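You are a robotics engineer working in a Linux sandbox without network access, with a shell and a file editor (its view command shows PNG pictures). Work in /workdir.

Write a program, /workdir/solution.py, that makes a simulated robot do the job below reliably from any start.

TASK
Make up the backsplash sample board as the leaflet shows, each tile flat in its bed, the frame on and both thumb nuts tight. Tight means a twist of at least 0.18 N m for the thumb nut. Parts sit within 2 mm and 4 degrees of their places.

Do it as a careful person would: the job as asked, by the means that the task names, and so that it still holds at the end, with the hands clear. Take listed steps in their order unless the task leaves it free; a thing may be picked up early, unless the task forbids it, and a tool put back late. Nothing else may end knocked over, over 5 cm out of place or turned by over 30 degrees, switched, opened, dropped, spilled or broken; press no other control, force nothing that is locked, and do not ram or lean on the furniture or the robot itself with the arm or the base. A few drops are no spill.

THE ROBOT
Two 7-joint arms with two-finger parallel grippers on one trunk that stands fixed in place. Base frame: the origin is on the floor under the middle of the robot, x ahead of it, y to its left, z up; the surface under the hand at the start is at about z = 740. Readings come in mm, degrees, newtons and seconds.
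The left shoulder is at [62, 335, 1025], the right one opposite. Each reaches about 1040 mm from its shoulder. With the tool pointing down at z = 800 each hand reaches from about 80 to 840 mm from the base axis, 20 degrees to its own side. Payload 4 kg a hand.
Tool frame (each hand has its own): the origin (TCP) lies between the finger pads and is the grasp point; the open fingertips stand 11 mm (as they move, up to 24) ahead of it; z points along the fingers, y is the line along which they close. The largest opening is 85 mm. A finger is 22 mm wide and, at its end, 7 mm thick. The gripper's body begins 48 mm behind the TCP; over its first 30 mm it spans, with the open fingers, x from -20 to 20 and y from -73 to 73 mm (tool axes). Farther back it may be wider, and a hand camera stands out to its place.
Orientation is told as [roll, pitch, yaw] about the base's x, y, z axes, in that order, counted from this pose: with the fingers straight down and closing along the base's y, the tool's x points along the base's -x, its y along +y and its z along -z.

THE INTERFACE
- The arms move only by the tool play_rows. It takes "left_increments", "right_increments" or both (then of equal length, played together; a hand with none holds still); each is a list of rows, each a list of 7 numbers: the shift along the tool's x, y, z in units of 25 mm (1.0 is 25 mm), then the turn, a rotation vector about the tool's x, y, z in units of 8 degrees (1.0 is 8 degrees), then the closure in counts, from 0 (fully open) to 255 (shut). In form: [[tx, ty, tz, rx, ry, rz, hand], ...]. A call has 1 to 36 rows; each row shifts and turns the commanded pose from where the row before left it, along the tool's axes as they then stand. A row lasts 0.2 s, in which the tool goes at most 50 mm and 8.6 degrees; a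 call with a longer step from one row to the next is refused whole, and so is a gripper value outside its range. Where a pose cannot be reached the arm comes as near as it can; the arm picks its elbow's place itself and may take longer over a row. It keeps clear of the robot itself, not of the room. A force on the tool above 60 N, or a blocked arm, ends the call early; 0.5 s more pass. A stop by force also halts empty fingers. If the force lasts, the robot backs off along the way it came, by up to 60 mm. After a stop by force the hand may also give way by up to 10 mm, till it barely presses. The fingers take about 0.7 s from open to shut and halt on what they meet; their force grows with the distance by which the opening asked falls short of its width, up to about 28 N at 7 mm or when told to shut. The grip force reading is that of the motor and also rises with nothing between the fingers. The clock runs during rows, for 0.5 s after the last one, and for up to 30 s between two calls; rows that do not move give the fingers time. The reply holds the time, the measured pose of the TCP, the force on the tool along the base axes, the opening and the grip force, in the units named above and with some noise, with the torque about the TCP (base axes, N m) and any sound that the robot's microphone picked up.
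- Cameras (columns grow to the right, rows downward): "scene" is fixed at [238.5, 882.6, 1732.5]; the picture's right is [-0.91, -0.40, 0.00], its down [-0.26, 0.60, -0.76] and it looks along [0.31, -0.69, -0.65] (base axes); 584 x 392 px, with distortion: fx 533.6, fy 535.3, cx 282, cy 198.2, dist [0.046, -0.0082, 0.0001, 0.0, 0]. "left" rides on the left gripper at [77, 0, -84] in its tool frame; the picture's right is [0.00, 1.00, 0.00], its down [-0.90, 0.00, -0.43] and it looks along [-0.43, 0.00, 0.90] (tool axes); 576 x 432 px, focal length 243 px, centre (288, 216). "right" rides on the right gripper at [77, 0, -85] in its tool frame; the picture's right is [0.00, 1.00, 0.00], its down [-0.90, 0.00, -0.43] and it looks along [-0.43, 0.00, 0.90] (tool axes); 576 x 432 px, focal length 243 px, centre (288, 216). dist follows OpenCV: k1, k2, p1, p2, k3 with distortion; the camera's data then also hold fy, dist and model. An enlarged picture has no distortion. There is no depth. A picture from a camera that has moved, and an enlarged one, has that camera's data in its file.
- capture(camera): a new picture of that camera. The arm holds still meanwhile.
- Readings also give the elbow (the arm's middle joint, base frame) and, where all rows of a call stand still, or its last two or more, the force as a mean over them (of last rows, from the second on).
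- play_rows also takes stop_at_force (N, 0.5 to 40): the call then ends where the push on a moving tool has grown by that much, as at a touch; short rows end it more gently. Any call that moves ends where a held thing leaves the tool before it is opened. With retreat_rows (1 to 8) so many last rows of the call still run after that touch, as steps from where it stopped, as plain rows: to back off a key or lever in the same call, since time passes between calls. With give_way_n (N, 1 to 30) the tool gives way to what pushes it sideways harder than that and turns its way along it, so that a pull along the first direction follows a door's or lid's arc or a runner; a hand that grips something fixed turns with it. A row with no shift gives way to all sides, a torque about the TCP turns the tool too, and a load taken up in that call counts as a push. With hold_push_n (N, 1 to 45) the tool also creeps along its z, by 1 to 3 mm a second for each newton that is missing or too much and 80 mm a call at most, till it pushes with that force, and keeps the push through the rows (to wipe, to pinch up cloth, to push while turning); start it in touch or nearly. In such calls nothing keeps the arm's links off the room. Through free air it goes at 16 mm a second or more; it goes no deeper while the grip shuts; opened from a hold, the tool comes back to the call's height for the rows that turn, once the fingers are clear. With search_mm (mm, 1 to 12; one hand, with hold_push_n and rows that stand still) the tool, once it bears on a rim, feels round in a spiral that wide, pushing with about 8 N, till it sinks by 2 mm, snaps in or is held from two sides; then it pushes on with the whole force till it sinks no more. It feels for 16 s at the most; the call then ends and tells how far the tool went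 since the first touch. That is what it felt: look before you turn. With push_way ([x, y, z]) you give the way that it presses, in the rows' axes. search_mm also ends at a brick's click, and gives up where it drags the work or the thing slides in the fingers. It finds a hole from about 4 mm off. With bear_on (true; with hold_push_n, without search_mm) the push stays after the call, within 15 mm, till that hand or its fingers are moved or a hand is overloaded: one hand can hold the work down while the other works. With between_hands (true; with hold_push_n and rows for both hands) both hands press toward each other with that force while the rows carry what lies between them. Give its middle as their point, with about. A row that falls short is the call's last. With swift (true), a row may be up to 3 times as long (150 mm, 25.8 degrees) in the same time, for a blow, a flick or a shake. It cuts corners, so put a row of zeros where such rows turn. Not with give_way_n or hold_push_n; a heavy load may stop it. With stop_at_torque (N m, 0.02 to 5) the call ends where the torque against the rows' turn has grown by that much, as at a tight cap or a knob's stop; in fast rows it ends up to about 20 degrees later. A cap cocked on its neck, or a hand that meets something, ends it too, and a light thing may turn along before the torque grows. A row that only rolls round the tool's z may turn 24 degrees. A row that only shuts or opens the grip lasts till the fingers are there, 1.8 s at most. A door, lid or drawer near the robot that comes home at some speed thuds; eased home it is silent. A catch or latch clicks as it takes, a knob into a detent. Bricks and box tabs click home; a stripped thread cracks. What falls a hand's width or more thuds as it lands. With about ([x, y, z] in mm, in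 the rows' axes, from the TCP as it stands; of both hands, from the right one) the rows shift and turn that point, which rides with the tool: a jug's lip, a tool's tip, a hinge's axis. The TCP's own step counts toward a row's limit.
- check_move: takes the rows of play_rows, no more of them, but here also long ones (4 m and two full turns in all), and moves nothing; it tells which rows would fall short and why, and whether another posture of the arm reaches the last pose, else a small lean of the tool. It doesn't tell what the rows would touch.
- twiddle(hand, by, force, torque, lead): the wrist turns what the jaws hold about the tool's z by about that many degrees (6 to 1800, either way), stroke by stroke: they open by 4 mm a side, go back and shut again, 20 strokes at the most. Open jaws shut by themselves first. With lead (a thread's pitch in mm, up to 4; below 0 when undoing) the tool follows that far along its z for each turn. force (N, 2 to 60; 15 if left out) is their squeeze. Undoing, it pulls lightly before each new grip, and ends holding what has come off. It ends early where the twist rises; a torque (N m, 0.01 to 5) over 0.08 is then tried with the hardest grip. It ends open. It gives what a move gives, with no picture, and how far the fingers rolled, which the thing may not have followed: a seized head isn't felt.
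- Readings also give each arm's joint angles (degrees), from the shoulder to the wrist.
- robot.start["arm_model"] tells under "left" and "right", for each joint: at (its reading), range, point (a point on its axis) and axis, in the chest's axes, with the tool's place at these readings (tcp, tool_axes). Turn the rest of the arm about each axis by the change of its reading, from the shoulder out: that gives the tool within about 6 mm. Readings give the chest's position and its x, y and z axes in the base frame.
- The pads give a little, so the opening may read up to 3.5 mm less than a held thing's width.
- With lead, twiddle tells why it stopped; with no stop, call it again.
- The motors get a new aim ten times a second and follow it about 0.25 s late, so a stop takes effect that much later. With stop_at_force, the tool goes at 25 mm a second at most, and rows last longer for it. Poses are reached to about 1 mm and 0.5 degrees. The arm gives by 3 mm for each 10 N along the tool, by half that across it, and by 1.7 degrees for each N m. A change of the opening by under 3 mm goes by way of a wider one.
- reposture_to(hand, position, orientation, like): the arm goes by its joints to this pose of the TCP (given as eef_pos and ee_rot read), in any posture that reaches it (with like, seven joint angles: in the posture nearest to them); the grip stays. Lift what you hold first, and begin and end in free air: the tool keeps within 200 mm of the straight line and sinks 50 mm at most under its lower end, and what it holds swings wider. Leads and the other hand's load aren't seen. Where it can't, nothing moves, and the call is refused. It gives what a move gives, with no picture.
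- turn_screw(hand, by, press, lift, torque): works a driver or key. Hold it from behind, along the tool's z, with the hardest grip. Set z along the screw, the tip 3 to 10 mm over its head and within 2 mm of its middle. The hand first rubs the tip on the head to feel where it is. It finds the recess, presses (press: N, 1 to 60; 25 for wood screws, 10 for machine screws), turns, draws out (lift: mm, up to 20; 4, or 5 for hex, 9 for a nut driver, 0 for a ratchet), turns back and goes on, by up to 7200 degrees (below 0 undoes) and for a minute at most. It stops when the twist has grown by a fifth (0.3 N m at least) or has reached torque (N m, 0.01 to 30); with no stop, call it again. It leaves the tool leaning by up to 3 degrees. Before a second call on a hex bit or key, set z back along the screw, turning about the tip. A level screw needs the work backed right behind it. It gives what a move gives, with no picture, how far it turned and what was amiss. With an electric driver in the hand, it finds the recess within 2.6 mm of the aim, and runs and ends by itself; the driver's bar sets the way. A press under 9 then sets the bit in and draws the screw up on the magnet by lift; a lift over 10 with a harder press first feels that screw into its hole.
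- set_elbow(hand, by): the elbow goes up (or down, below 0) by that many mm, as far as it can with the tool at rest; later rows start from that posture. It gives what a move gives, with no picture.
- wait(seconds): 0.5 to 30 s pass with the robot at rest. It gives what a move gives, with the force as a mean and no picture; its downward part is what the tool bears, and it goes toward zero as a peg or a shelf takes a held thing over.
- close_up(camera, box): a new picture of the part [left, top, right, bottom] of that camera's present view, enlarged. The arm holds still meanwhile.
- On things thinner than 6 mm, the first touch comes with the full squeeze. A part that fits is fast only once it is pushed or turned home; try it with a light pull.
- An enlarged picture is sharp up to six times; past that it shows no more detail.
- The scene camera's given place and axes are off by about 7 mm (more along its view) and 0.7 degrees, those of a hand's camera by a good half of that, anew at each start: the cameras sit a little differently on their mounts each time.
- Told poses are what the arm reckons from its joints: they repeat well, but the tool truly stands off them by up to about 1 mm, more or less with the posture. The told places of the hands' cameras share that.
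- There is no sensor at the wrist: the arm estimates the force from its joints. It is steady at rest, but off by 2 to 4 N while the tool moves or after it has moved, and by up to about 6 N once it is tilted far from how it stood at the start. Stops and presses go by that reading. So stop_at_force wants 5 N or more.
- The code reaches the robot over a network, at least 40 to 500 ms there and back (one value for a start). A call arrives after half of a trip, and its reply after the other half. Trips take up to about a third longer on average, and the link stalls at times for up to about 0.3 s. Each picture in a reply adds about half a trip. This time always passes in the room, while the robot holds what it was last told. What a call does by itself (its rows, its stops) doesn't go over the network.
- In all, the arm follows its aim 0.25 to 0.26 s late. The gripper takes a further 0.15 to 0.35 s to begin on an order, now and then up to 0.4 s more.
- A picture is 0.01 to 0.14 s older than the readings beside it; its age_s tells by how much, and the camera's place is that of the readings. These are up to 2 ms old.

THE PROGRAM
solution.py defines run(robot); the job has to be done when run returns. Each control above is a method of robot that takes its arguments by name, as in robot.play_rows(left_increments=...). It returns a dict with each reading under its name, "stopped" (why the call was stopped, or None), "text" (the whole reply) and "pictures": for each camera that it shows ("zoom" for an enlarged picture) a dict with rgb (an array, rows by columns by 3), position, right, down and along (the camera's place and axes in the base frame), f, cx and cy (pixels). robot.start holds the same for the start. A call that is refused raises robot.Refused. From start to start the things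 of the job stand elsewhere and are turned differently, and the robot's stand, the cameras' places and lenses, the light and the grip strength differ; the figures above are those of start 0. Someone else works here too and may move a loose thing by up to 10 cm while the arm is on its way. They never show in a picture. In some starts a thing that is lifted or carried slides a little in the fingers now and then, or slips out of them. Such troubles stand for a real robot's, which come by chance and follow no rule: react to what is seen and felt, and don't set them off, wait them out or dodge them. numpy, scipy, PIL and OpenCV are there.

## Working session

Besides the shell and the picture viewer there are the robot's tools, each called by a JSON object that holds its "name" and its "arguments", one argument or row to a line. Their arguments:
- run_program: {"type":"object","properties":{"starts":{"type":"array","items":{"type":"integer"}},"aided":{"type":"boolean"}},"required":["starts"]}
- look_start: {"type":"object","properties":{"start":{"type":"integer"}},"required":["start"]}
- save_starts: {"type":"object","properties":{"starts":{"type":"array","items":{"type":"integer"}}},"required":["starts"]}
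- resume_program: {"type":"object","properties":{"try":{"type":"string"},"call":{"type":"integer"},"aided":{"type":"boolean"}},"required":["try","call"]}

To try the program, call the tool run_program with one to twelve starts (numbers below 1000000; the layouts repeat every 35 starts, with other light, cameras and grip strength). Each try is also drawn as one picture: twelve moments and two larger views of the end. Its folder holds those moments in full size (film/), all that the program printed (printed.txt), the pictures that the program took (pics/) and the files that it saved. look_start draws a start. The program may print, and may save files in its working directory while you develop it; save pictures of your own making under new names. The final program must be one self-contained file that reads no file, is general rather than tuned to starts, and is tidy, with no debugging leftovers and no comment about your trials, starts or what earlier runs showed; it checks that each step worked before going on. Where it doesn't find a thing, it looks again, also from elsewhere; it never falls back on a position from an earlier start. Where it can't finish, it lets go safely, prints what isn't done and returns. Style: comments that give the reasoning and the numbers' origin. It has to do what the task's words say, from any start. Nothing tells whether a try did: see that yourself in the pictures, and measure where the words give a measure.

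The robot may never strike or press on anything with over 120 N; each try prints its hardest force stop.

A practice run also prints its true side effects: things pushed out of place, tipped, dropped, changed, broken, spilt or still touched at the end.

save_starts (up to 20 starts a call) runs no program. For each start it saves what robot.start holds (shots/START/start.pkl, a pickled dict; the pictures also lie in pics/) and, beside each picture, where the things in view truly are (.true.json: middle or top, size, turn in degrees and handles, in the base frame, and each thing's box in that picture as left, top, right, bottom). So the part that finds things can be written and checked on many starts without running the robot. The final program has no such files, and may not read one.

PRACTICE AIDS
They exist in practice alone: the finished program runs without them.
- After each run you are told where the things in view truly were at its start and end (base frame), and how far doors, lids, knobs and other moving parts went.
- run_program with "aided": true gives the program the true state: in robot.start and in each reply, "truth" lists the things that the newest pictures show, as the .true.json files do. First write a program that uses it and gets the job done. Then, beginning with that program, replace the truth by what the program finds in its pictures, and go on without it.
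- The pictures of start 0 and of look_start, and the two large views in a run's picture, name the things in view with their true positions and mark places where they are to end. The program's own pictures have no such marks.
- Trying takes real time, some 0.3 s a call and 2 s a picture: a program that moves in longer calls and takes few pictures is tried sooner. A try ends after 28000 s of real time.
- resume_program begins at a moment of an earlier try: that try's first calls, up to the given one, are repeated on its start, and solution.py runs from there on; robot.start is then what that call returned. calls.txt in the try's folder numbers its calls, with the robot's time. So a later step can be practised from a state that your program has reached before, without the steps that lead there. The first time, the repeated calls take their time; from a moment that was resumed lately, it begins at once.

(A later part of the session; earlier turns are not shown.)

```bash
cd /workdir; cat src/f_job.py
```

```text
# ---------------------------------------------------------------- the job

TRAVEL = TABLE + 110  # TCP height at which the empty fingers clear the rack at the table's end (73 mm)
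HEADROOM = 10.0       # between a carried part and what it passes over
FRAME_DROOP = 20.0    # more for the frame: if it slides and tips by 5 degrees in the fingers, its far bar sinks so much
# How far the fingertips reach down a part's side: to just above the table, for a nut to well above the frame.
GRIP_DEPTHS = {"frame": 7.5, "nut": 9.5}
TILE_GRIP_DEPTH = 8.5
# How a part may lie in the fingers, as shifts and turns about the grip, each with the spread round it:
# as it was gripped, and slid downwards.
IN_HAND = {"frame": [((0, 0, -0.5, 0, 0, 0), (1.5, 1.2, 2.5, 2.5, 1, 0.7)),
                     ((0, 0, -4, 0, 0, 0), (2, 1.2, 3, 4, 3, 1))],
           "nut": [((0, 0, -0.5, 0, 0, 0), (2, 1, 2, 1, 2, 0)),
                   ((0, 0, -4, 0, 0, 0), (4, 1, 4, 2, 10, 0))],
           "tile": [((0, 0, -0.8, 0, 0, 0), (1.5, 1.2, 2.2, 1, 1.5, 0.8)),
                    ((0, 0, -4, 0, 0, 0), (4, 1.2, 5, 2, 8, 1))]}
SHUT = 255
TIGHT = 0.3                # N m: the 0.18 asked for, and a margin for the arm's rough estimate
PITCH = 1.0                # of the M6 studs
PROUD, MISSED = 1.1, -4.0  # a tile's top felt above or below its seated height; the arm tells heights to about 1 mm
MOST_TROUBLES, MOST_ACTIONS, MOST_SECONDS = 24, 140, 3000  # about twice what the job takes


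def name_of(step):
    return f"{step[0]} at ({step[1]:g}, {step[2]:g})" if step != FRAME_STEP else "frame"


def spiral(middle, width, rocking):
    """Level tool poses that circle out to this width and return, rocking by so many degrees."""
    return [Pose(middle.p + heading(36 * k) * min(0.15 * k, width), rot_z(rocking * np.sin(0.9 * k)) @ middle.R)
            for k in range(26)] + [middle]


class Job:
    def __init__(self, robot):
        self.robot = robot
        self.left, self.right = self.hands = [Hand(robot, "left"), Hand(robot, "right")]
        self.failures = (Trouble, robot.Refused)
        self.layout = Layout(self.hands)
        self.working = None    # the hand that is over the table; the other one is parked
        self.surveys = 0
        self.doubts = []
        self.astray = []       # parts that have dropped or were not laid well, at their last known poses
        self.done = []
        self.set_down = None   # the part that is at its place but not yet checked
        self.rechecks = 0      # how many times running the part in work was found almost home after a mishap
        self.tight = False     # whether the nut in work has taken the full twist

    @property
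    def board(self):
        return self.layout.board

    def home(self, step):
        return self.board.pose @ home_of(step)

    @property
    def ahead(self):
        return [step for step in STEPS if step not in self.done]

    def takers(self, kind):
        """The hands that reach the place where the next part of this kind is to go."""
        return self.layout.reaching(self.home(next(step for step in self.ahead if step[0] == kind)).p)

    # ------------------------------------------------------------ getting about

    def rise(self, hand):
        if hand.aim.p[2] < TRAVEL:
            hand.go(hand.aim.at(TRAVEL), step=25)
        hand.unroll()

    def park(self, hand):
        """Out to the hand's own side, in a posture that leaves the wrist its whole window."""
        self.rise(hand)
        rest = Pose([480, hand.side * 520, 1000], tool_axes(180))
        if hand is self.working:
            hand.go(Pose(rest.p, tool_axes(np.clip(yaw_and_lean(hand.aim.R)[0], 120, 240))))
            self.working = None
        hand.unwind(rest)

    def travel(self, hand, goal, opening=None):
        """Up, across and down."""
        if self.working not in (hand, None):
            self.park(self.working)
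        self.working = hand
        self.rise(hand)
        if opening is not None:
            hand.closure = min(SHUT, counts(opening))
        hand.go(*([goal.at(TRAVEL)] if goal.p[2] < TRAVEL else []), goal)

    def over(self, hand, point, z, yaw, back=0.0):
        """An upright pose over a point, drawn in towards the shoulder as far as the reach at that height asks."""
        out = at_height(point - hand.shoulder, 0)
        return Pose(at_height(point - unit(out) * (back + max(0.0, np.linalg.norm(out) - 650)), z), tool_axes(yaw))

    # ------------------------------------------------------------ looking

    def sweep(self):
        """Five overlapping pictures of the table; from one survey to the next they are taken from other places."""
        aside = (0, -70, 50)[self.surveys % 3]
        rounds = [(self.left, (-40, 240, 520)), (self.right, (-340, -650))]
        views = []
        for hand, places in sorted(rounds, key=lambda pair: pair[0] is not self.working):
            for y in np.add(places, aside):
                # At yaw 90 the camera is 77 mm to the right of the fingers; the lean turns it to the table's middle.
                self.travel(hand, Pose([675, y + 77, 1090], tool_axes(90, [0, -18, 0])), opening=85)
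                views.append((hand, hand.look([[x, y + dy, TABLE] for x in (440, 1010) for dy in (-110, 300)])))
        return views

    def seek(self, lost, others):
        """Look closely, from two sides, for a part that has dropped."""
        hand = self.layout.reaching(lost.pose.p)[0]
        views = []
        for yaw in np.array([250 if self.surveys % 2 else 110, 180]):
            # The camera comes to stand nearly over the spot.
            self.travel(hand, self.over(hand, lost.pose.p + 50 * heading(yaw), TABLE + 190, yaw), opening=85)
            views.append(hand.look(Thing("near", lost.pose.at(TABLE), lost.size + 160).outline()))
        return find_dropped(hand.look(), views, lost, others, self.doubts)

    def survey(self):
        """Find the board and the loose parts afresh."""
        layout = self.layout
        if not self.surveys:
            for hand in self.hands:
                self.park(hand)
        known, kinds = [], [step[0] for step in self.ahead]
        others = [part for part in layout.parts if part not in self.astray]
        others += [Thing(step[0], self.home(step)) for step in self.done]
        for lost in self.astray:
            found = lost.kind in kinds and self.seek(lost, others + known)
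            if found:
                lost.pose = found.pose
                known.append(lost)
                kinds.remove(lost.kind)
        self.astray = [lost for lost in self.astray if not (lost in known and lost.on_table)]
        taken = self.sweep()
        self.surveys += 1
        views = [view for _, view in taken]
        # Nobody turns the board round, so once it is known only nearby yaws are tried.
        yaws = np.arange(-42, 43, 3) + self.board.pose.yaw if self.board else range(0, 360, 3)
        shape = board_shape(self.done)
        score, pose = Plan(views, TABLE + shape.points[shape.on_top, 2].mean()).candidates(shape, yaws, 1)[0]
        if score < 0.5:
            raise Trouble("the board is not in sight")
        layout.board = Thing("board", pose.at(TABLE))
        for hand in self.hands:
            if hand.mount is MOUNT:
                self.calibrate(hand)
        for hand, view in taken:
            view.camera = view.tool @ hand.mount
        earlier = [part for part in layout.parts if part.on_table and part not in known + self.astray]
        layout.parts, top = find_parts(views, self.board, kinds, known, earlier, layout.outside, self.doubts)
        layout.add_table(top)

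    def calibrate(self, hand):
        """The camera sits some millimetres off its given place; views of the ribs at three turns tell where."""
        views = []
        for yaw, back, height in ((90, 0, 170), (180, 0, 170), (270, 60, 210)):
            self.travel(hand, self.over(hand, self.board.pose.p, TABLE + height, yaw, back))
            views.append(hand.look())
        hand.mount, self.board.pose = fit_mount(views, self.board.pose)

    def measure_board(self, hand, views, spread, loose=()):
        """Fit the board's pose. While ribs show, height and tilt are left free, to take up the camera's last error."""
        blocks = list(loose)
        for part in self.layout.parts:
            blocks += [] if part.on_table else part_blocks(part.kind, part.pose, 2)
        if hand.load:
            blocks += part_blocks(hand.load.kind, hand.pose @ hand.held, 1)
        step, shape, start = self.ahead[0], board_shape(self.done), self.board.pose.at(TABLE - 0.3)
        spreads = (spread, spread, 0 if step == FRAME_STEP else 2, 0.3, 0.3, spread / 2)
        fit = locate(views, start, shape, spreads, blocks)
        # Among so many parallel edges some agree with a wrong pose, so a fit from farther afield is tried against it.
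        rival = locate(views, search(views[:1], start, shape, (50, 50, 0, 0, 0, 6), blocks), shape, spreads, blocks)
        fit = rival if rival.merit > 1.3 * fit.merit else fit
        if fit.support < 0.45 or fit.count < 15:
            raise Trouble("the board is not where it was")
        if self.done and step in BEDS:
            # Laid tiles may lie anywhere within their play, so the ribs have the last word.
            fit = refine(views, fit.pose, board_shape(self.done, True), (0.25, 0.25, 0.4, 0.1, 0.1, 0.15), blocks)
        place = fit.pose @ home_of(step)
        self.board.pose = flat(place.p, place.yaw) @ home_of(step).inverse()
        if gap_xy(self.board.pose.p, start.p) > 15:
            raise Trouble("the board has moved")

    def measure_load(self, hand, view):
        """Fit the part's pose in the fingers: as it was gripped, unless the edges clearly show that it has moved."""
        kind = hand.load.kind
        grip = Pose(hand.gripped.inverse()([0, 0, tip_reach(hand.opening) - 3]))
        shape = SHAPES[kind].about(grip.p)
        gripped = view.tool @ hand.gripped @ grip
        fits = [locate([view], gripped.nudged(np.array(move, float)), shape, spread, held=True)
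                for move, spread in IN_HAND.get(kind, IN_HAND["tile"])]
        fit = max(fits, key=lambda fit: fit.merit * (1.15 if fit is fits[0] else 1.0))
        if fit.support < 0.55:
            raise Trouble(f"the {kind} cannot be made out in the fingers")
        hand.held = view.tool.inverse() @ fit.pose @ grip.inverse()

    def disproved(self, part):
        """Note that a supposed part is not there; then there may be no bare table under it either."""
        self.doubts.append(Thing(part.kind, part.pose))
        self.layout.top &= ~footprint(part, 20)
        return Trouble(f"the {part.kind} is not where it was seen")

    def examine(self, hand, part):
        """A close look at a loose part from where the hand is."""
        view, others = hand.look(np.r_[part.outline(15), part.outline(15, part.height)]), self.layout.around(part)
        part.upturned = False
        fit = locate_lying(view, part, others)
        if part.kind == "nut":
            part.upturned = True
            other = locate_lying(view, part, others)
            part.upturned = other.support > fit.support + 0.05
            fit = other if part.upturned else fit
        if fit.support < 0.6:
            raise self.disproved(part)
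        part.pose = fit.pose

    def approach(self, hand, part, goal, opening):
        """Come down over a part and examine it; gently, since the survey may have mistaken something taller for it."""
        self.travel(hand, goal.at(max(goal.p[2], TRAVEL)), opening)
        if hand.play(hand.waypoints(hand.aim, hand.drawn_in(goal), 5, ease=False), stop_at_force=12):
            raise self.disproved(part)
        self.examine(hand, part)

    # ------------------------------------------------------------ handling one part

    def close_on(self, hand, kind, width):
        hand.grip(SHUT)
        self.check_grip(hand, kind, width)

    @staticmethod
    def check_grip(hand, kind, width):
        # The pads give by up to 3.5 mm.
        if not width - 5 < hand.opening < width + 3:
            raise Trouble(f"the {kind} is not in the fingers")

    def pick(self, hand, part, grip, yaw=None):
        """Grip a part, square to its face; yaw tells which way round the wrist is to be."""
        def tool():
            place = part.pose @ grip
            return Pose(place.p, place.turned(180 * (abs(wrap(place.yaw - yaw)) > 90)).R @ TOOL_DOWN)

        yaw = yaw or wrist_yaws((part.pose @ grip).yaw)[0]
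        above = Pose(tool().p + UP * (110 if part.kind == "frame" else 65), tool_axes(yaw))
        self.approach(hand, part, above, part.width + 2 * SPARE)
        if part.kind == "nut":
            # A nut is round, so its axes are taken to be those of the grip.
            part.pose, grip = part.pose @ grip, Pose([0, 0, 0])
        goal, tip, normal = tool(), tip_reach(hand.opening), part.pose.R[:, 2]
        depth = GRIP_DEPTHS.get(part.kind, TILE_GRIP_DEPTH)
        final = goal.shifted(normal * (part.height - depth + tip_reach(part.width)))
        hand.go(final.shifted(15 * normal), step=20)
        hand.settle(final.shifted(15 * normal), 0.5)
        if part.on_table:
            # The fingertips feel for the table, so that the grip gets its true depth.
            clear = hand.feel(TABLE + tip - 7, expected=TABLE + tip + 2.5) and hand.tips < TABLE + 4.5
            if clear:
                hand.level()
        else:
            # What the part has dropped on may stop the fingers early; a grip 3 mm deep is the least that holds.
            hand.feel(final.p[2], along=normal)
            short = (hand.pose.p - final.p) @ normal
            clear, final = short < depth - 3, final.shifted((short + 0.3) * normal)
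        if not clear:
            self.layout.cramped.append(goal.p)
            raise Trouble(f"the fingers did not come down beside the {part.kind}")
        hand.play([hand.aim.shifted(normal * ((final.p - hand.aim.p) @ normal))])
        hand.settle(final, 0.4, 2)
        self.close_on(hand, part.kind, part.width)
        hand.load = part
        hand.gripped = hand.held = final.at(hand.pose.p[2]).inverse() @ part.pose
        self.layout.parts.remove(part)
        self.astray = [lost for lost in self.astray if lost.kind != part.kind or gap_xy(lost.pose.p, part.pose.p) > 100]

    def tool_for(self, hand, place):
        """The tool pose that puts the load at place, either way round, with the least turn that the arm allows."""
        def cost(tool):
            yaw = yaw_and_lean(tool.R)[0]
            return (abs(yaw - yaw_and_lean(hand.aim.R)[0]) + 50 * max(0.0, abs(yaw - 180) - WINDOW)
                    + 50 * max(0.0, gap_xy(tool.p, hand.shoulder) - REACH))

        if hand.load.kind == "nut":
            place = flat(place.p, (hand.aim @ hand.held).yaw)
        return min((place.turned(turn) @ hand.held.inverse() for turn in (0, 180)), key=cost)

    def ground_under(self, load):
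        """The height of what lies under a carried part or close to it; on the table that may be a nut."""
< truncated lines 290-565 >
...       stop_at_force=15)

    def rub(self, hand, tile, home, width):
        """Draw the tile under the fingertips to its bed, then round in a spiral, so that it drops in."""
        middle = hand.aim.shifted(at_height(home.p - tile.p, 0))
        middle = Pose(middle.p, rot_z(wrap(home.yaw - tile.yaw, 180)) @ middle.R)
        rows = hand.waypoints(hand.aim, middle, 1.5, 2, ease=False) + spiral(middle, width, 1.5)
        hand.play(rows[:MOST_ROWS], hold_push_n=7)
        hand.aim = hand.pose

    def check_tile(self, step):
        """Look at the tile and press on both its ends; if it rides on a rib or a neighbour, coax it in."""
        kind, lying = step[0], self.set_down.pose
        # At best the hand that is there already, but one that has felt the table's height.
        hands = self.layout.reaching(self.home(step).p)
        hand = min(hands, key=lambda hand: (not hand.excess, hand is not self.working))
        yaw = min(wrist_yaws(self.board.pose.yaw), key=lambda yaw: abs(yaw - yaw_and_lean(hand.aim.R)[0]))
        for attempt in range(8):
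            stand = Pose(self.home(step).p + UP * 80, tool_axes(yaw))
            if hand is self.working and gap_xy(hand.aim.p, stand.p) < 50:
                hand.go(hand.aim.raised(15), step=15)
                hand.closure = counts(60)
                hand.go(stand, step=25)
            else:
                self.travel(hand, stand, opening=60)
            views = [hand.look(), hand.look(Thing(kind, self.home(step)).outline(16, THICK))]
            self.measure_board(hand, views, 6, part_blocks(kind, lying, 2))
            # One picture leaves a tile's height open by some millimetres, so touch decides.
            rises, home = self.feel_ends(hand, step, yaw), self.home(step)
            if MISSED < min(rises) and max(rises) < PROUD:
                return hand.go(hand.aim.raised(30), step=20)
            if max(rises) <= MISSED:
                raise Trouble(f"the {kind}'s bed is empty")
            # A tile that has one end down lies off towards the other; by a finger's width if the finger missed it.
            downhill = home.R[:, 0] * np.sign(rises[1] - rises[0]) * (min(rises) < PROUD)
            if min(rises) <= MISSED:
                lying = home.shifted(-(FINGER_WIDTH + 2) * downhill)
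            elif attempt % 2 == 0:
                self.skim(hand, kind, home, yaw)
                continue
            else:
                starts = (lying, home.raised(2), home.raised(2).shifted(-7 * downhill))
                fit = best_fit(locate(views[1:], start, SHAPES[kind], (6, 6, 5, 12, 7, 7)) for start in starts)
                if fit.support < 0.55:
                    raise Trouble(f"the {kind} is not at its bed")
                lying = fit.pose
            self.set_down.pose = lying
            if self.press(hand, lying([0, 0, THICK]), yaw + wrap(lying.yaw - yaw, 180)) < home.p[2] + THICK + MISSED:
                raise Trouble(f"the {kind} is not at its bed")
            # The arm lags 1 to 2 mm behind its aim against the friction, so the spiral is wider than the play.
            # Downhill it goes twice that much too far, since the rib there stops the tile at its place.
            self.rub(hand, lying, home.shifted(4 * downhill), 2.3 + 0.25 * attempt)
            self.set_down.pose = lying = home
        raise Trouble(f"the {kind} does not go down in its bed")

    def frame_grip(self, frame, hand):
        """A grip and tool yaw with which the hand can both pick up the frame and put it on."""
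        for grip in self.layout.free_grips(frame, hand):
            for yaw in wrist_yaws(frame.pose.yaw):
                for turn in (0, 180):
                    place = self.home(FRAME_STEP) @ flat([0, 0, 0], turn)
                    if in_reach(hand, place(grip.p)) and abs(wrap(yaw + place.yaw - frame.pose.yaw - 180)) <= WINDOW:
                        return grip, yaw
        return None

    def on_studs(self, frame):
        """Whether both holes of a frame at this pose are past the studs' pointed ends."""
        holes = np.abs((self.board.pose.inverse() @ frame)([[STUD_X, 0, 0], [-STUD_X, 0, 0]]))
        return holes[:, 2].max() < STUD - 5 and gap_xy(holes, [STUD_X, 0, 0]).max() < 6

    def put_frame(self, hand, step):
        tips = STUD - BEARER
        goal = self.hover(hand, step, tips + 8)
        hand.go(goal.raised(tips + 2), step=4)
        hand.settle(goal.raised(tips + 2), 0.2, 6)
        # With the frame resting lightly on the studs' pointed ends, a small spiral lets each hole find its stud.
        low = hand.aim.raised(-6)
        hand.follow(hand.waypoints(hand.aim, low, 2, ease=False) + spiral(low, 2.5, 0.8))
        hand.feel(goal.p[2] - 2)
        self.check_grip(hand, "frame", BAR_WIDTH)
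        self.leave(hand, step)
        self.release(hand)

    def check_frame(self, step):
        """See that the frame lies on its bearers, and press it down where it has caught on a stud."""
        frame = self.set_down
        for _ in range(4):
            hand = self.working or self.layout.reaching(self.board.pose.p)[0]
            self.travel(hand, self.over(hand, self.board.pose.p, TABLE + 170, 180), opening=85)
            views = [hand.look()]
            self.measure_board(hand, views, 8, part_blocks("frame", frame.pose, 3))
            home = self.home(step)
            fit = best_fit(locate(views, start, SHAPES["frame"], (4, 4, 5, 3, 2, 2))
                           for start in (home.raised(2), frame.pose))
            if fit.support < 0.65 or not self.on_studs(fit.pose):
                raise Trouble("the frame is not on the studs")
            frame.pose = fit.pose
            spots = fit.pose([[x, y, frame.height] for x in (-100, 0, 100) for y in (BAR_Y, -BAR_Y)])
            rises = spots[:, 2] - home.p[2] - frame.height
            if rises.max() < 2.5:
                return
            reached = [any(in_reach(hand, spot) for hand in self.hands) for spot in spots]
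            spot = spots[np.where(reached, rises, -np.inf).argmax()]
            hand = self.layout.reaching(spot)[0]
            self.travel(hand, Pose(at_height(spot, TRAVEL), tool_axes(180)), opening=0)
            self.press(hand, spot, 180)
            hand.feel(TABLE + BEARER + frame.height + tip_reach(0) - 3)
        raise Trouble("the frame does not go down on its bearers")

    def put_nut(self, hand, step):
        self.tight = False
        tip = STUD - home_of(step).p[2]
        for _ in range(3):
            goal = self.hover(hand, step, tip + 7).raised(tip)
            hand.go(goal.raised(2), step=4)
            hand.settle(goal.raised(2), 0.25, 6)
            hand.feel(goal.p[2] - 12, step=1)
            # On the stud's pointed end the nut sinks some 4 mm before the thread stops it.
            if hand.pose.p[2] > goal.p[2] - 2:
                hand.play([hand.aim] * 3, hold_push_n=8, search_mm=3)
                hand.aim = hand.pose
            self.check_grip(hand, "nut", hand.load.width)
            if hand.pose.p[2] < goal.p[2] - tip + 2:
                raise Trouble("the nut has come down beside the stud")
            if hand.pose.p[2] < goal.p[2] - 2:
                self.leave(hand, step)
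                return self.screw(hand)
        raise Trouble("the nut does not go on the stud")

    def screw(self, hand):
        """Run the nut in the jaws down: some 7 turns, of which a call makes up to 3."""
        for _ in range(5):
            hand.reading = self.robot.twiddle(hand=hand.name, by=1800, force=15, torque=TIGHT, lead=PITCH)
            stopped = hand.reading["stopped"]
            if stopped:
                self.tight = "rose to the torque" in stopped
                break
        hand.aim, hand.closure = hand.pose, counts(40)
        hand.go(hand.aim.raised(45), step=12)

    def check_nut(self, step):
        """A nut is done when it has taken the twist and is seen to lie on the frame; a cocked one stops higher."""
        hand = min(self.layout.reaching(self.home(step).p), key=lambda hand: hand is not self.working)
        for _ in range(3):
            self.travel(hand, Pose(self.home(step).p + UP * 70, tool_axes(180)), opening=40)
            nut = Thing("nut", self.home(step))
            views = [hand.look(), hand.look(np.r_[nut.outline(12), nut.outline(12, 26)])]
            self.measure_board(hand, views[:1], 8, part_blocks("nut", self.home(step).raised(5), 6))
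            fit = locate(views[1:], self.home(step).raised(4), SHAPES["nut"], (1, 1, 8, 4, 4, 0))
            if fit.support < 0.5:
                raise Trouble("the nut is not on the stud")
            rise = fit.pose.p[2] - self.home(step).p[2]
            if self.tight and rise < 2:
                return
            height = max(rise, 0) + nut.height - GRIP_DEPTHS["nut"] + tip_reach(nut.width)
            goal = Pose(self.home(step).p + UP * height, tool_axes(180))
            hand.go(goal.raised(12), step=15)
            hand.settle(goal.raised(12))
            hand.feel(goal.p[2])
            if self.tight:
                hand.reading = self.robot.twiddle(hand=hand.name, by=-360, force=25, lead=-PITCH)
            self.screw(hand)
        raise Trouble("the nut does not run down")

    # ------------------------------------------------------------ the loop

    def advance(self, step):
        """Do the one thing that the step needs next."""
        kind, layout = step[0], self.layout
        put, check = {"frame": (self.put_frame, self.check_frame),
                      "nut": (self.put_nut, self.check_nut)}.get(kind, (self.lay_tile, self.check_tile))
        if self.set_down:
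            check(step)
            self.done.append(step)
            self.astray = [lost for lost in self.astray if lost is not self.set_down]
            kinds = [ahead[0] for ahead in self.ahead]
            layout.parts = [part for part in layout.parts if part is not self.set_down and part.kind in kinds]
            self.set_down, self.rechecks = None, 0
            return
        strays = [part for part in layout.parts if not part.on_table and part.kind != kind]
        if strays:
            return self.clear_away(strays, [])
        # The studs need not be within reach until the frame is on and the table has emptied.
        shift, blockers = layout.plan_board([ahead for ahead in self.ahead if (ahead[0] == "nut") == (kind == "nut")])
        if blockers:
            return self.clear_away(blockers, swept(self.board, shift))
        if shift is not None:
            return self.pull_board(shift)
        parts = [part for part in layout.parts if part.kind == kind]
        if not parts:
            # Perhaps the true one has been doubted.
            self.doubts = [doubt for doubt in self.doubts if doubt.kind != kind]
            raise Trouble(f"no {kind} is in sight")
        if kind == "frame":
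            part, hand = parts[0], self.layout.reaching(parts[0].pose.p)[0]
            grip = self.frame_grip(part, hand)
            if not grip:
                return self.drag(part, [])
        else:
            takers = self.layout.reaching(self.home(step).p)
            # Of like parts, one that has dropped on the board comes first, then the one that is easiest to get.
            part = min(parts, key=lambda part: (part.on_table, not layout.able(part),
                                                not set(layout.able(part)) & set(takers),
                                                gap_xy(part.pose.p, self.board.pose.p)))
            able = layout.able(part)
            if not able:
                return self.drag(part, [])
            if not set(able) & set(takers):
                return self.hand_over(part, able + takers)
            hand = next(hand for hand in takers if hand in able)
            grip = (min(layout.free_grips(part, hand), key=lambda grip: abs(wrap((part.pose @ grip).yaw, 180))),)
        self.pick(hand, part, *grip)
        if part.upturned:
            return self.turn_over(hand)
        put(hand, step)

    def let_go(self):
        """Put what is held back where it came from, or note where it fell, and lift the hand off the work."""
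        hand = self.working
        if hand is None:
            return
        hand.aim, part = hand.pose, hand.load
        if part:
            with suppress(*self.failures):
                self.check_grip(hand, part.kind, part.width)
                try:
                    self.lower(hand, part.pose)
                except self.failures:
                    self.check_grip(hand, part.kind, part.width)
                    hand.feel(TABLE + tip_reach(hand.opening))
            part.pose = hand.pose @ hand.held
            self.astray.append(part)
        if part or hand.aim.p[2] < TRAVEL - 1:
            self.release(hand)

    def recover(self):
        """Let go and look again. A part that lies almost home is checked there; every third time it is picked up."""
        if self.set_down and self.set_down not in self.astray:
            self.astray.append(self.set_down)
        self.set_down = None
        self.let_go()
        self.survey()
        if len(self.layout.parts) < len(self.ahead):
            self.survey()
        step = self.ahead[0]
        near = [part for part in self.layout.parts if part.kind == step[0] and self.almost_home(part, step)]
        self.rechecks = (self.rechecks + 1) % 3 if near else 0
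        if self.rechecks:
            self.set_down = near[0]

    def almost_home(self, part, step):
        if step == FRAME_STEP:
            return self.on_studs(part.pose)
        x, y, _ = np.abs(self.home(step).inverse()(part.pose.p))
        if part.kind == "nut":
            return max(x, y) < 3
        # A tile that lies along its bed with its middle in it can be drawn home.
        return x < 0.4 * part.size[0] and y < 7 and abs(wrap(part.pose.yaw - self.board.pose.yaw, 180)) < 10

    def run(self):
        troubles, unsure = 0, True
        for _ in range(MOST_ACTIONS):
            seconds = max(hand.reading["time"] for hand in self.hands) - self.robot.start["time"]
            if not self.ahead or troubles >= MOST_TROUBLES or seconds > MOST_SECONDS:
                break
            try:
                if unsure:
                    self.recover()
                    unsure = False
                self.advance(self.ahead[0])
            except self.failures as trouble:
                print(f"Working on the {name_of(self.ahead[0])}: {trouble}. Looking again.")
                troubles, unsure = troubles + 1, True
        with suppress(*self.failures):
            self.let_go()
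        with suppress(*self.failures):
            self.park(self.working or self.left)
        if self.ahead:
            print("Not done: " + "; ".join(name_of(step) for step in self.ahead))
        else:
            print("The board is made up: ten tiles, the frame, both nuts tight.")


def run(robot):
    Job(robot).run()
```

```bash
cd /workdir; sed -n 288,570p src/f_job.py
```

```text
    def ground_under(self, load):
        """The height of what lies under a carried part or close to it; on the table that may be a nut."""
        deck = home_of(STEPS[-1]).p[2] if FRAME_STEP in self.done else BEARER
        obstacles = [(self.board, TABLE + deck)] + [(part, part.top) for part in self.layout.parts]
        for step in STEPS[-2:]:
            size = SIZES["nut"] if step in self.done else (STUD_WIDTH, STUD_WIDTH)
            obstacles.append((Thing("stud", self.home(step), size), TABLE + STUD + 2))
        reach = Thing("reach", load.pose, load.size + [0, 2 * FINGER_THICK])
        return max([TABLE + HEIGHTS["nut"]] + [top for thing, top in obstacles if reach.gap(thing) < 10])

    def route(self, hand, stops):
        """The rows that lead through these tool poses, each no higher than what the load passes asks."""
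        kind = hand.load.kind
        way = stops[:1] + [pose for a, b in zip(stops, stops[1:])
                           for pose in hand.waypoints(a, b, 20, 5 if kind == "frame" else 7, ease=False)]
        loads = [Thing(kind, pose @ hand.held) for pose in way]
        room = HEADROOM + FRAME_DROOP * (kind == "frame")
        lifts = [self.ground_under(load) + room - load.outline()[:, 2].min() for load in loads]
        # Heights are reached a row early and left a row late, at 8 mm a row.
        rows, heights = np.arange(len(way)), np.array([pose.p[2] for pose in way]) + lifts
        return [pose.at((heights - 8 * np.maximum(np.abs(rows - row) - 1, 0)).max()) for row, pose in enumerate(way)]

    def carry(self, hand, goal):
        """Bring the tool over goal by a low way, round the studs if it can: a load that slips has a short fall."""
        kind, start = hand.load.kind, hand.aim
        if kind == "frame":
            # The frame swings wide as it turns, so it first comes away from the leaflet.
            ways = [self.route(hand, [start, start.shifted([min(0.0, goal.p[0] - start.p[0]), 0, 0]), goal])]
        else:
            ways = [self.route(hand, [start, goal])]
            straight, aside = hand.waypoints(start, goal, 5, ease=False), np.cross(unit(goal.p - start.p), UP)
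            bends = [straight[len(straight) * quarters // 4].shifted(aside * by)
                     for quarters in (1, 2, 3) for by in (-80, -40, 40, 80)]
            ways += [self.route(hand, [start, bend, goal]) for bend in bends
                     if in_reach(hand, bend.p) and self.layout.room[cell_of(bend.p)] > 25]
        way = min(ways, key=lambda way: sum((pose @ hand.held).p[2] - TABLE for pose in way))
        hand.go(way[0].at(max(way[0].p[2], start.p[2] + 5)), step=10)
        self.check_grip(hand, kind, hand.load.width)
        # The first and the last step are taken in halves, to spare the grip.
        halves = [a.nudged(a.offset_to(b) / 2) for a, b in ((hand.aim, way[1]), way[-2:])]
        hand.follow(halves[:1] + way[1:-1] + halves[1:] + way[-1:])
        self.check_grip(hand, kind, hand.load.width)

    def release(self, hand, spare=SPARE):
        hand.grip(max(0, counts(hand.opening + 2 * spare)))
        hand.load = None
        hand.go(hand.aim.raised(45), step=15)

    def lower(self, hand, place):
        """Carry the load to place and set it down by feel; tells whether it got all the way down."""
        goal = self.tool_for(hand, place)
        self.carry(hand, goal)
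        hand.feel(goal.p[2] - 5, expected=goal.p[2] + 3, step=3)
        self.check_grip(hand, hand.load.kind, hand.load.width)
        # A part that has slid in the fingers meets the table early, but by less than a tile's thickness.
        return hand.pose.p[2] < goal.p[2] + 8

    def put_down(self, hand, place):
        part = hand.load
        if not self.lower(hand, place):
            raise Trouble(f"something lies where the {part.kind} was to go")
        lying = hand.pose @ hand.held
        part.pose = flat(at_height(lying.p, TABLE), lying.yaw)
        self.release(hand)
        self.layout.parts.append(part)

    def transfer(self, hand, part, place):
        """Carry a part to another place on the table."""
        self.pick(hand, part, self.layout.free_grips(part, hand)[0])
        self.put_down(hand, place)

    def turn_over(self, hand):
        """Put down the upturned nut that the hand holds, then swing it on to its rim and from there on its collar."""
        nut = hand.load
        place = self.layout.plan_swing(nut, hand)
        self.put_down(hand, place)
        self.travel(hand, Pose(nut.pose.p + UP * 65, tool_axes(place.yaw)))
        self.examine(hand, nut)

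        def tool(lean, height, across):
            """The head's middle, at this height, lies 3.5 mm behind the tips and so far across the pads."""
            middle = Pose(at_height(nut.pose.p, TABLE + height), tool_axes(place.yaw)).nudged([0, 0, 0, 0, lean, 0])
            return middle @ Pose([-across, 0, 3.5 - tip_reach(nut.width)])

        hand.go(tool(SWING[0], 45, -9))
        # The grip lies where the pads' low corners just clear the table. In between, the open fingers stay beside the
        # standing nut, so that it cannot roll away.
        for start, end, across in ((4.5, 13, -9), (13, 9.5, 1.7)):
            goal = tool(SWING[0], start, across)
            hand.go(goal.raised(5), step=10, turn=5)
            hand.settle(goal.raised(5), 0.5)
            if hand.feel(goal.p[2] - 5, expected=goal.p[2] + 2):
                hand.go(hand.aim.at(hand.pose.p[2] + 1.5))
            self.close_on(hand, "nut", nut.width)
            goal = tool(SWING[1], end, across)
            hand.go(hand.aim.raised(25), goal.raised(20), goal.raised(4), step=10, turn=5)
            hand.feel(goal.p[2] - 4, expected=goal.p[2] + 3)
            self.check_grip(hand, "nut", nut.width)
            hand.grip(counts(nut.width + 2 * SPARE))
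            hand.go(goal.raised(6), tool(np.mean(SWING), 18, -3.5), step=10, turn=5)

    def slide(self, hand, part, shift):
        """Draw a part over the table, under the shut fingertips."""
        goal = part.pose.p + shift
        back = [0, 0, -100 if part.kind == "frame" else -60, 0, 0, 0]
        self.approach(hand, part, pressing_pose(hand, part).nudged(back), 85)
        tool, shift = pressing_pose(hand, part), at_height(goal - part.pose.p, 0)
        hand.grip(SHUT)
        hand.go(tool.raised(10), step=15)
        if not hand.feel(tool.p[2] - 10, expected=tool.p[2] + 3):
            raise Trouble(f"the fingers did not meet the {part.kind}")
        # The outstretched arm yields 1 mm to 1.5 N, so this presses with some 9 N; rubber grips better than the table.
        start = hand.aim.at(hand.pose.p[2] - 6)
        hand.follow([start] + hand.waypoints(start, start.shifted(shift), 6))
        hand.go(tool.shifted(shift).raised(15), step=15)
        hand.closure = 0
        hand.go(tool.shifted(shift).nudged(back), step=15)
        part.pose = part.pose.shifted(shift)
        self.examine(hand, part)

    # ------------------------------------------------------------ making room and bringing things within reach

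    def hand_over(self, part, hands):
        """The first hand puts a part where the others reach it too."""
        place, blockers = self.layout.plan_place(part, hands, hands, [])
        if blockers:
            return self.clear_away(blockers, [Thing(part.kind, place, part.size + 10)])
        self.transfer(hands[0], part, place)

    def drag(self, part, keep_clear, depth=0):
        """Slide a part that lies too far or too cramped to be gripped."""
        takers = self.layout.reaching(part.pose.p) if part.kind == "frame" else self.takers(part.kind)
        try:
            hand, shift, blockers = self.layout.plan_slide(part, takers, keep_clear)
        except Trouble:
            self.doubts.append(part)
            raise
        if blockers:
            return self.clear_away(blockers, keep_clear + swept(part, shift), depth + 1)
        self.slide(hand, part, shift)

    def clear_away(self, blockers, keep_clear, depth=0):
        """Take one of the parts that lie in the way out of it, which may first need room made for it."""
        if depth > 4:
            raise Trouble("the parts are in each other's way")
        options = []
        for part in (part for part in blockers if part.kind != "frame"):
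            for hand in self.layout.able(part):
                with suppress(Trouble):
                    takers = self.takers(part.kind)
                    place, others = self.layout.plan_place(part, [hand], takers, keep_clear)
                    options.append((len(others), hand not in takers, hand, part, place, others))
        if not options:
            return self.drag(blockers[0], keep_clear, depth)
        _, _, hand, part, place, others = min(options, key=lambda option: option[:2])
        if others:
            return self.clear_away(others, keep_clear + [Thing(part.kind, place, part.size + 10)], depth + 1)
        self.transfer(hand, part, place)

    def pull_board(self, shift):
        """Slide the board by the frame if that is on, by a bearer while the beds are empty, or else by a stud."""
        if FRAME_STEP in self.done:
            grips = grips_on("frame")
            width, tips, most = BAR_WIDTH, BEARER + 1.5, 120
        elif self.done:
            # The board swivels about a stud, so it goes only a short way before the next look.
            grips = [flat([x, 0, 0], 90) for x in (STUD_X, -STUD_X)]
            width, tips, most = STUD_WIDTH, BEARER + 2, 30
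        else:
            grips = [flat([x, y, 0], 90) for x in (STUD_X, -STUD_X) for y in (0, 35, -35)]
            width, tips, most = BEARER_WIDTH, RIB + 0.8, 80
        shift = shift * min(1.0, most / np.linalg.norm(shift))

        def cost(choice):
            """A pull in line with the middle, and from ahead of it, turns the board least."""
            hand, grip = choice
            point, lever = self.board.pose(grip.p), self.board.pose.R @ grip.p
            return (abs(np.cross(lever, unit(shift))[2]) - 0.3 * lever @ unit(shift)
                    + 1000 * (not in_reach(hand, point)) + 1000 * (not in_reach(hand, point + shift)))

        hand, grip = min(((hand, grip) for hand in self.hands for grip in grips), key=cost)
        if cost((hand, grip)) > 500:
            raise Trouble("the board cannot be reached")

        def tool():
            place = self.board.pose @ grip
            return Pose(at_height(place.p, TABLE + tips + tip_reach(width)), tool_axes(wrist_yaws(place.yaw)[0]))

        self.travel(hand, tool().at(TRAVEL), opening=width + 2 * SPARE + 2)
        self.measure_board(hand, [hand.look()], 10)
        goal = tool()
        hand.go(goal.raised(12), step=15)
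        if hand.feel(goal.p[2]):
            hand.go(hand.aim.raised(0.8))
        self.close_on(hand, "board", width)
        stopped = hand.play(hand.waypoints(hand.aim, hand.aim.shifted(shift), 5))
        # The arm lags its aim by up to 12 mm against the friction; it would spring on when let go and catch the work.
        hand.play([hand.pose] * 2)
        self.release(hand, 12)
        if stopped:
            raise Trouble(f"the {hand.name} arm {stopped}")
        self.survey()
        if self.done[-1:] == [FRAME_STEP]:
            # Nothing holds the frame down yet, so it is checked again.
            self.set_down = Thing("frame", self.home(self.done.pop()))

    # ------------------------------------------------------------ the leaflet's steps

    def hover(self, hand, step, height):
        """Hold the load at this height over its place and look at both. Returns the tool pose that puts it home.

        Load and board are measured with the same camera, so that errors of the arm and the camera cancel.
        """
        kind, goal = hand.load.kind, self.tool_for(hand, self.home(step))
        # The load is looked at while it is still out of line, so that its edges cannot be mistaken for the board's.
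        if kind == "frame":
            self.carry(hand, goal.nudged([-30, 0, 0, 0, 0, 0]))
        else:
            self.carry(hand, Pose(goal.p, rot_z(np.copysign(20, 180 - yaw_and_lean(goal.R)[0])) @ goal.R))
        load = Thing(kind, hand.pose @ hand.held)
        self.measure_load(hand, hand.look(np.r_[load.outline(10, -8), load.outline(10, load.height)]))
        for _ in range(3):
            hand.go(self.tool_for(hand, self.home(step).raised(height)), step=10)
            bed = Thing(kind, self.home(step))
            self.measure_board(hand, [hand.look()] + ([hand.look(bed.outline(20))] if step in BEDS else []), 8)
            # If much is left to correct, the correction is checked by another look.
            if np.abs(hand.aim.offset_to(self.tool_for(hand, self.home(step).raised(height)))).max() < 3:
                break
        self.check_grip(hand, kind, load.width)
        return self.tool_for(hand, self.home(step))

    def leave(self, hand, step):
        """From here on the load is no longer carried, but waits at its place to be checked."""
        self.set_down, hand.load = hand.load, None
        self.set_down.pose = self.home(step)

    def lay_tile(self, hand, step):
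        goal = self.hover(hand, step, THICK + 7)
        # The joints are too narrow for a finger: the tips stay just above the neighbours and the tile drops home.
        tips = min(goal([x, 0, tip_reach(hand.opening)])[2] for x in (-FINGER_WIDTH / 2, FINGER_WIDTH / 2))
        goal = goal.raised(max(0.0, TABLE + FLOOR + THICK + 0.7 - tips))
        hand.go(goal, step=3)
        hand.settle(goal, 0.15, 10)
        self.leave(hand, step)
        self.release(hand)

    def press(self, hand, point, yaw):
        """Touch a point with the shut fingertips; returns the height at which they bear."""
        tool = Pose(point + UP * tip_reach(0), tool_axes(yaw))
        # They come in above a tile that may have landed on top of its neighbours.
        above = tool.raised(THICK + 3)
        hand.closure = SHUT
        hand.go(above.at(max(hand.aim.p[2], above.p[2])), above, step=15)
        hand.feel(tool.p[2] - 7, expected=tool.p[2] + 1.5)
        return hand.tips

    def feel_ends(self, hand, step, yaw):
        """Press on both ends of a bed; returns how far above a seated tile's top the fingers bear at +x and at -x."""
        half, rises = (SIZES[step[0]][0] - FINGER_WIDTH - 4) / 2, []
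        for x in (half, -half):
            # An end that is too far is pressed as near to it as the arm gets.
            line = self.home(step)([[x * share, 0, THICK] for share in (1, 0.7, 0.4, 0)])
            rises.append(self.press(hand, line[in_reach(hand, line, -15).argmax()], yaw) - (TABLE + FLOOR + THICK))
            hand.go(hand.aim.raised(THICK + 3), step=13)
        return rises

    def skim(self, hand, kind, home, yaw):
        """Pass the open fingers to and fro just above the laid tiles: what stands proud is pushed in over its bed."""
        opening = SIZES[kind][1] + 20
        tool = Pose(at_height(home.p, TABLE + FLOOR + THICK + 0.8 + tip_reach(opening)), tool_axes(yaw))
        hand.closure = counts(opening)
        hand.go(tool.at(max(hand.aim.p[2], tool.p[2] + 15)), tool.raised(15), step=15)
        if not hand.feel(tool.p[2]):
            hand.settle(tool)
            # Each finger goes 0.5 mm past the seated tile's edge, which makes up for the arm's lag.
            stops = [hand.aim.nudged([0, y, 0, 0, 0, 0]) for y in (0, 10.5, -10.5, 0)]
            hand.play([pose for a, b in zip(stops, stops[1:]) for pose in hand.waypoints(a, b, 1.5, ease=False)],
                      stop_at_force=15)

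    def rub(self, hand, tile, home, width):
        """Draw the tile under the fingertips to its bed, then round in a spiral, so that it drops in."""
        middle = hand.aim.shifted(at_height(home.p - tile.p, 0))
        middle = Pose(middle.p, rot_z(wrap(home.yaw - tile.yaw, 180)) @ middle.R)
```

```bash
cd /workdir; cat src/a_core.py
```

```text
"""Makes up the backsplash sample board: ten tiles in the leaflet's order, the frame, two thumb nuts.

Everything is measured with the hand cameras, by fitting the parts' known edges to the pictures. The job runs as a
loop of single actions, each planned afresh from what lies where. When a check fails, the hands let go, the table is
surveyed again and the loop goes on from what is then seen. Lengths are in mm, angles in degrees.
"""

from contextlib import suppress
from copy import copy

import cv2
import numpy as np
from scipy.optimize import least_squares
from scipy.spatial.transform import Rotation


class Trouble(Exception):
    """A step did not work out; the caller may look again and retry."""


# ---------------------------------------------------------------- geometry

UP = np.array([0.0, 0.0, 1.0])
TOOL_DOWN = np.diag([-1.0, 1.0, -1.0])  # the tool's axes at roll, pitch and yaw 0


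def unit(v):
    v = np.asarray(v, float)
    return v / max(np.linalg.norm(v), 1e-9)


def spin(vector):
    """Rotation matrix of a rotation vector."""
    return Rotation.from_rotvec(np.radians(np.asarray(vector, float))).as_matrix()


def rot_z(degrees):
    return spin([0, 0, degrees])


def heading(degrees):
    return np.array([np.cos(np.radians(degrees)), np.sin(np.radians(degrees)), 0.0])


def azimuth(v):
    return float(np.degrees(np.arctan2(v[1], v[0])))


def wrap(degrees, period=360.0):
    return (degrees + period / 2) % period - period / 2


def at_height(p, z):
    return np.array([p[0], p[1], z], float)


def gap_xy(a, b):
    """The level distance between points."""
    return np.linalg.norm((np.asarray(a) - b)[..., :2], axis=-1)


class Pose:
    """A rigid placement: origin p and axes R (columns)."""

    def __init__(self, p, R=None):
        self.p = np.array(p, float)
        self.R = np.eye(3) if R is None else np.array(R, float)

    def __matmul__(self, other):
        return Pose(self.p + self.R @ other.p, self.R @ other.R)

    def __call__(self, points):
        return np.asarray(points, float) @ self.R.T + self.p

    def inverse(self):
        return Pose(-self.R.T @ self.p, self.R.T)

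    def turned(self, degrees):
        """Turned about its own z."""
        return Pose(self.p, self.R @ rot_z(degrees))

    def shifted(self, by):
        return Pose(self.p + by, self.R)

    def raised(self, by):
        return self.shifted(UP * by)

    def at(self, z):
        return Pose(at_height(self.p, z), self.R)

    def nudged(self, q):
        """Shifted by q[:3] and turned by q[3:] in its own axes."""
        return self @ Pose(q[:3], spin(q[3:6]))

    def offset_to(self, other):
        """The inverse of nudged."""
        d = self.inverse() @ other
        return np.r_[d.p, np.degrees(Rotation.from_matrix(d.R).as_rotvec())]

    @property
    def yaw(self):
        return azimuth(self.R[:, 0])

    @property
    def tilt(self):
        return float(np.degrees(np.arccos(min(1.0, abs(self.R[2, 2])))))


ORIGIN = Pose([0, 0, 0])


def flat(p, yaw):
    return Pose(p, rot_z(yaw))


def tool_axes(yaw, lean=(0, 0, 0)):
    """Fingers down, turned by yaw, then leant by a level rotation vector."""
    return spin(lean) @ rot_z(yaw) @ TOOL_DOWN


def yaw_and_lean(R):
    """The inverse of tool_axes. The yaw runs from 0 to 360, because the wrists' ranges are centred on 180."""
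    axis = np.cross(UP, -R[:, 2])
    lean = unit(axis) * np.degrees(np.arctan2(np.linalg.norm(axis), -R[2, 2]))
    return azimuth((spin(-lean) @ R @ TOOL_DOWN)[:, 0]) % 360, lean


# ---------------------------------------------------------------- the hands and their cameras

# The hand camera as the robot's data give it: its place on the tool, looking 25.5 degrees towards the fingers.
CAMERA_PITCH = np.radians(25.5)
MOUNT = Pose([77, 0, -85], np.array([[0, 1, 0],
                                     [-np.cos(CAMERA_PITCH), 0, -np.sin(CAMERA_PITCH)],
                                     [-np.sin(CAMERA_PITCH), 0, np.cos(CAMERA_PITCH)]]).T)
PICTURE = np.array([576.0, 432.0])
MOST_ROWS, ROW_SHIFT, ROW_TURN = 36, 25.0, 8.0  # of play_rows: rows in a call, and the units of a row
# From the arm model: the wrist is 309.5 behind the TCP, and at most 737 from the shoulder, of which 7 are kept in hand.
WRIST, ARM = 309.5, 730.0


def camera_axes(picture):
    u, _, vt = np.linalg.svd(np.array([picture[k] for k in ("right", "down", "along")], float).T)
    return u @ vt


class View:
    """One picture with the pose of the camera and of the tool that carries it."""

    def __init__(self, picture, tool, mount, opening):
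        self.rgb = np.asarray(picture["rgb"])
        # The darks are lifted, so that an edge counts alike in sun and shade.
        self.tones = cv2.GaussianBlur(128 * np.log1p(self.rgb.astype(np.float32) / 40), (0, 0), 0.7)
        self.f = float(picture["f"])
        self.centre = np.array([picture["cx"], picture["cy"]], float) - 0.5
        self.tool = tool
        self.camera = tool @ mount
        self.opening = opening

    def project(self, points, camera=None):
        q = (camera or self.camera).inverse()(points)
        return self.centre + self.f * q[..., :2] / np.maximum(q[..., 2:], 1.0)

    def inside(self, uv, margin):
        return ((uv > margin) & (uv < np.array(self.rgb.shape[1::-1]) - 1 - margin)).all(-1)

    def middle_at(self, z):
        """Where the middle of the picture meets the level z."""
        ray = self.camera.R @ np.r_[(np.array(self.rgb.shape[1::-1]) / 2 - self.centre) / self.f, 1]
        return self.camera.p + ray * (z - self.camera.p[2]) / ray[2]


class Hand:
    """One arm, moved by absolute poses. aim mirrors the robot's commanded pose, from which the rows count."""

    def __init__(self, robot, name):
        self.robot, self.name = robot, name
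        self.side = 1 if name == "left" else -1
        self.reading = robot.start
        self.excess = 0.0  # by how much the arm tells its height too high
        chest = Pose(robot.start["chest position"], np.array(robot.start["chest axes"], float).T)
        self.shoulder = chest(robot.start["arm_model"][name]["point"][1])
        self.aim = self.pose
        self.closure = 0
        self.mount = MOUNT
        self.f = float(robot.start["pictures"][name]["f"])
        self.load = None  # the part in the fingers; its pose stays that from which it was picked
        self.gripped = self.held = None  # its pose in the tool's axes: as it was gripped, and as it was last seen

    @property
    def pose(self):
        turn = Rotation.from_euler("xyz", self.reading[self.name + "_ee_rot"], degrees=True)
        return Pose(self.reading[self.name + "_eef_pos"], turn.as_matrix() @ TOOL_DOWN).raised(-self.excess)

    @property
    def opening(self):
        return float(self.reading[self.name + "_opening"])

    @property
    def tips(self):
        """The height of the fingertips."""
        return self.pose([0, 0, tip_reach(self.opening)])[2]

    @staticmethod
    def waypoints(start, goal, step, turn=8.0, ease=True):
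        """Poses along a straight way, at most step and turn apart; the yaw never passes the wrist's stop."""
        (yaw0, lean0), (yaw1, lean1) = yaw_and_lean(start.R), yaw_and_lean(goal.R)
        if abs(yaw1 - yaw0) > 300:
            yaw1 = yaw0 + wrap(yaw1 - yaw0)
        rows = max(np.linalg.norm(goal.p - start.p) / step, (abs(yaw1 - yaw0) + np.linalg.norm(lean1 - lean0)) / turn)
        pace = np.ones(max(1, int(np.ceil(rows))))
        if ease and rows > 1:
            # Two short rows at each end; together they stand for more than the one that they replace.
            pace = np.r_[0.35, 0.7, pace[1:], 0.7, 0.35]
        return [Pose(start.p + s * (goal.p - start.p), tool_axes(yaw0 + s * (yaw1 - yaw0), lean0 + s * (lean1 - lean0)))
                for s in np.cumsum(pace) / pace.sum()]

    def play(self, poses, **options):
        """Run through these poses, a row each. Returns why the robot stopped, if it did."""
        for first in range(0, len(poses), MOST_ROWS):
            way = [self.aim] + poses[first:first + MOST_ROWS]
            steps = [a.offset_to(b) for a, b in zip(way, way[1:])]
            rows = [np.r_[q[:3] / ROW_SHIFT, q[3:] / ROW_TURN].tolist() + [self.closure] for q in steps]
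            self.reading = self.robot.play_rows(**{self.name + "_increments": rows}, **options)
            self.aim = way[-1]
            if self.reading["stopped"]:
                # The robot leaves its commanded pose on the rows' line, as far along as the tool got.
                now = self.pose
                line = [a.nudged(q * s) for a, q in zip(way, steps) for s in np.linspace(0, 1, 11)]
                nearest = min(line, key=lambda pose: np.linalg.norm(pose.offset_to(now)))
                self.aim = nearest if np.linalg.norm(nearest.offset_to(now)) < 2 else now
                return self.reading["stopped"]
        return None

    def follow(self, poses):
        stopped = self.play(poses)
        if stopped:
            raise Trouble(f"the {self.name} arm {stopped}")

    def drawn_in(self, pose):
        """The pose, shifted towards the shoulder if the straight arm would fall short of it."""
        wrist = pose([0, 0, -WRIST]) - self.shoulder
        out = at_height(wrist, 0)
        return pose.shifted(-unit(out) * max(0.0, np.linalg.norm(out) - np.sqrt(ARM ** 2 - wrist[2] ** 2)))

    def go(self, *goals, step=45.0, turn=8.0):
        """Move through free air by straight ways, a little under the 50 mm and 8.6 degrees that a row may take."""
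        goals = tuple(self.drawn_in(goal) for goal in goals)
        for _ in range(3):
            self.follow([pose for a, b in zip((self.aim,) + goals, goals) for pose in self.waypoints(a, b, step, turn)])
            if np.abs(self.aim.offset_to(self.pose)).max() < 1.6:
                return
            # Joint friction accounts for less than that, so the commanded pose was not where it was thought to be.
            self.aim, goals = self.pose, goals[-1:]
        if np.abs(goals[-1].offset_to(self.pose)).max() > 4:
            raise Trouble(f"the {self.name} arm cannot reach its goal")

    def settle(self, goal, within=0.3, tries=4):
        """Joint friction leaves the tool some 0.5 mm short, so the aim is led on by part of what is missing.

        A lean of some tenths of a degree is left alone: a wrist joint that breaks free throws the tool by a millimetre.
        """
        for attempt in range(tries):
            miss = self.pose.offset_to(goal) * [1, 1, 1, 0, 0, 1]
            if np.abs(miss * [1, 1, 0.4, 0, 0, 0.8]).max() <= within * (1 + 0.15 * attempt):
                break
            self.play([self.aim.nudged(0.65 * miss)])

    def feel(self, lowest, expected=-np.inf, step=2.0, along=UP):
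        """Go down gently till the tool bears on something, at most to the TCP height lowest. Tells whether it bears.

        The force reading wanders by up to 4 N, so the stop is set at 6, and one above the expected height counts only
        when it repeats.
        """
        last, end = np.inf, self.aim.shifted(along * (lowest - self.aim.p[2]) / along[2])
        while self.play(self.waypoints(self.aim, end, step, ease=False), stop_at_force=6):
            height = self.pose.p[2]
            if height < expected or height > last - 0.7:
                return True
            last = height
        # An outstretched arm is so soft that the force may stay under the stop, but the tool then hangs back.
        return self.pose.p[2] > lowest + 3

    def level(self):
        """The fingertips rest on the table: heights count from here on. What the camera sees stays where it is."""
        if self.tips > TABLE + 1.2:
            # After a stop the hand may give way by some millimetres, so an early touch is repeated without a stop.
            self.play([self.aim.at(self.pose.p[2] - self.tips + TABLE)] * 2)
        error = self.tips - TABLE
        self.excess += error
        self.aim = self.aim.raised(-error)
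        self.mount = self.mount.shifted([0, 0, -error])

    def grip(self, closure):
        self.closure = closure
        self.play([self.aim])

    def unroll(self):
        """Roll the last joint back if it is within 50 degrees of its stop at 175, as it may be after turning a nut."""
        angle = self.reading[self.name + "_joint angles"][-1]
        if abs(angle) > 125:
            self.follow([self.aim.turned(-self.side * angle * share) for share in np.linspace(0, 1, 24)[1:]])

    def unwind(self, pose):
        """Go by the joints to an elbow-up posture whose last joint is mid-range at yaw 180."""
        bearing = azimuth(pose.p - self.shoulder)
        like = [-self.side * bearing, 30, 0, 75, 0, 75, self.side * (180 + bearing - yaw_and_lean(pose.R)[0])]
        turn = Rotation.from_matrix(pose.R @ TOOL_DOWN).as_euler("xyz", degrees=True)
        self.reading = self.robot.reposture_to(hand=self.name, position=pose.p.tolist(), orientation=turn.tolist(),
                                               like=[float(v) for v in like])
        self.aim = self.pose

    def look(self, points=None):
        """A picture, enlarged as far as it can be with these points in it; past six times it would gain nothing."""
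        box = None
        if points is not None:
            q = (self.pose @ self.mount).inverse()(points)
            uv = np.clip(PICTURE / 2 + self.f * q[:, :2] / np.maximum(q[:, 2:], 1.0), 0, PICTURE)
            share = max(1 / 6, (np.ptp(uv, axis=0) / PICTURE).max())
            if share < 0.9:
                half = share * PICTURE / 2
                middle = np.clip((uv.min(0) + uv.max(0)) / 2, half, PICTURE - half)
                box = [int(round(v)) for v in np.r_[middle - half, middle + half]]
        reply = self.robot.close_up(camera=self.name, box=box) if box else self.robot.capture(camera=self.name)
        picture = reply["pictures"]["zoom" if box else self.name]
        # The camera's axes tell how the tool is turned more finely than the readings do.
        return View(picture, Pose(self.pose.p, camera_axes(picture) @ MOUNT.R.T), self.mount, self.opening)
```

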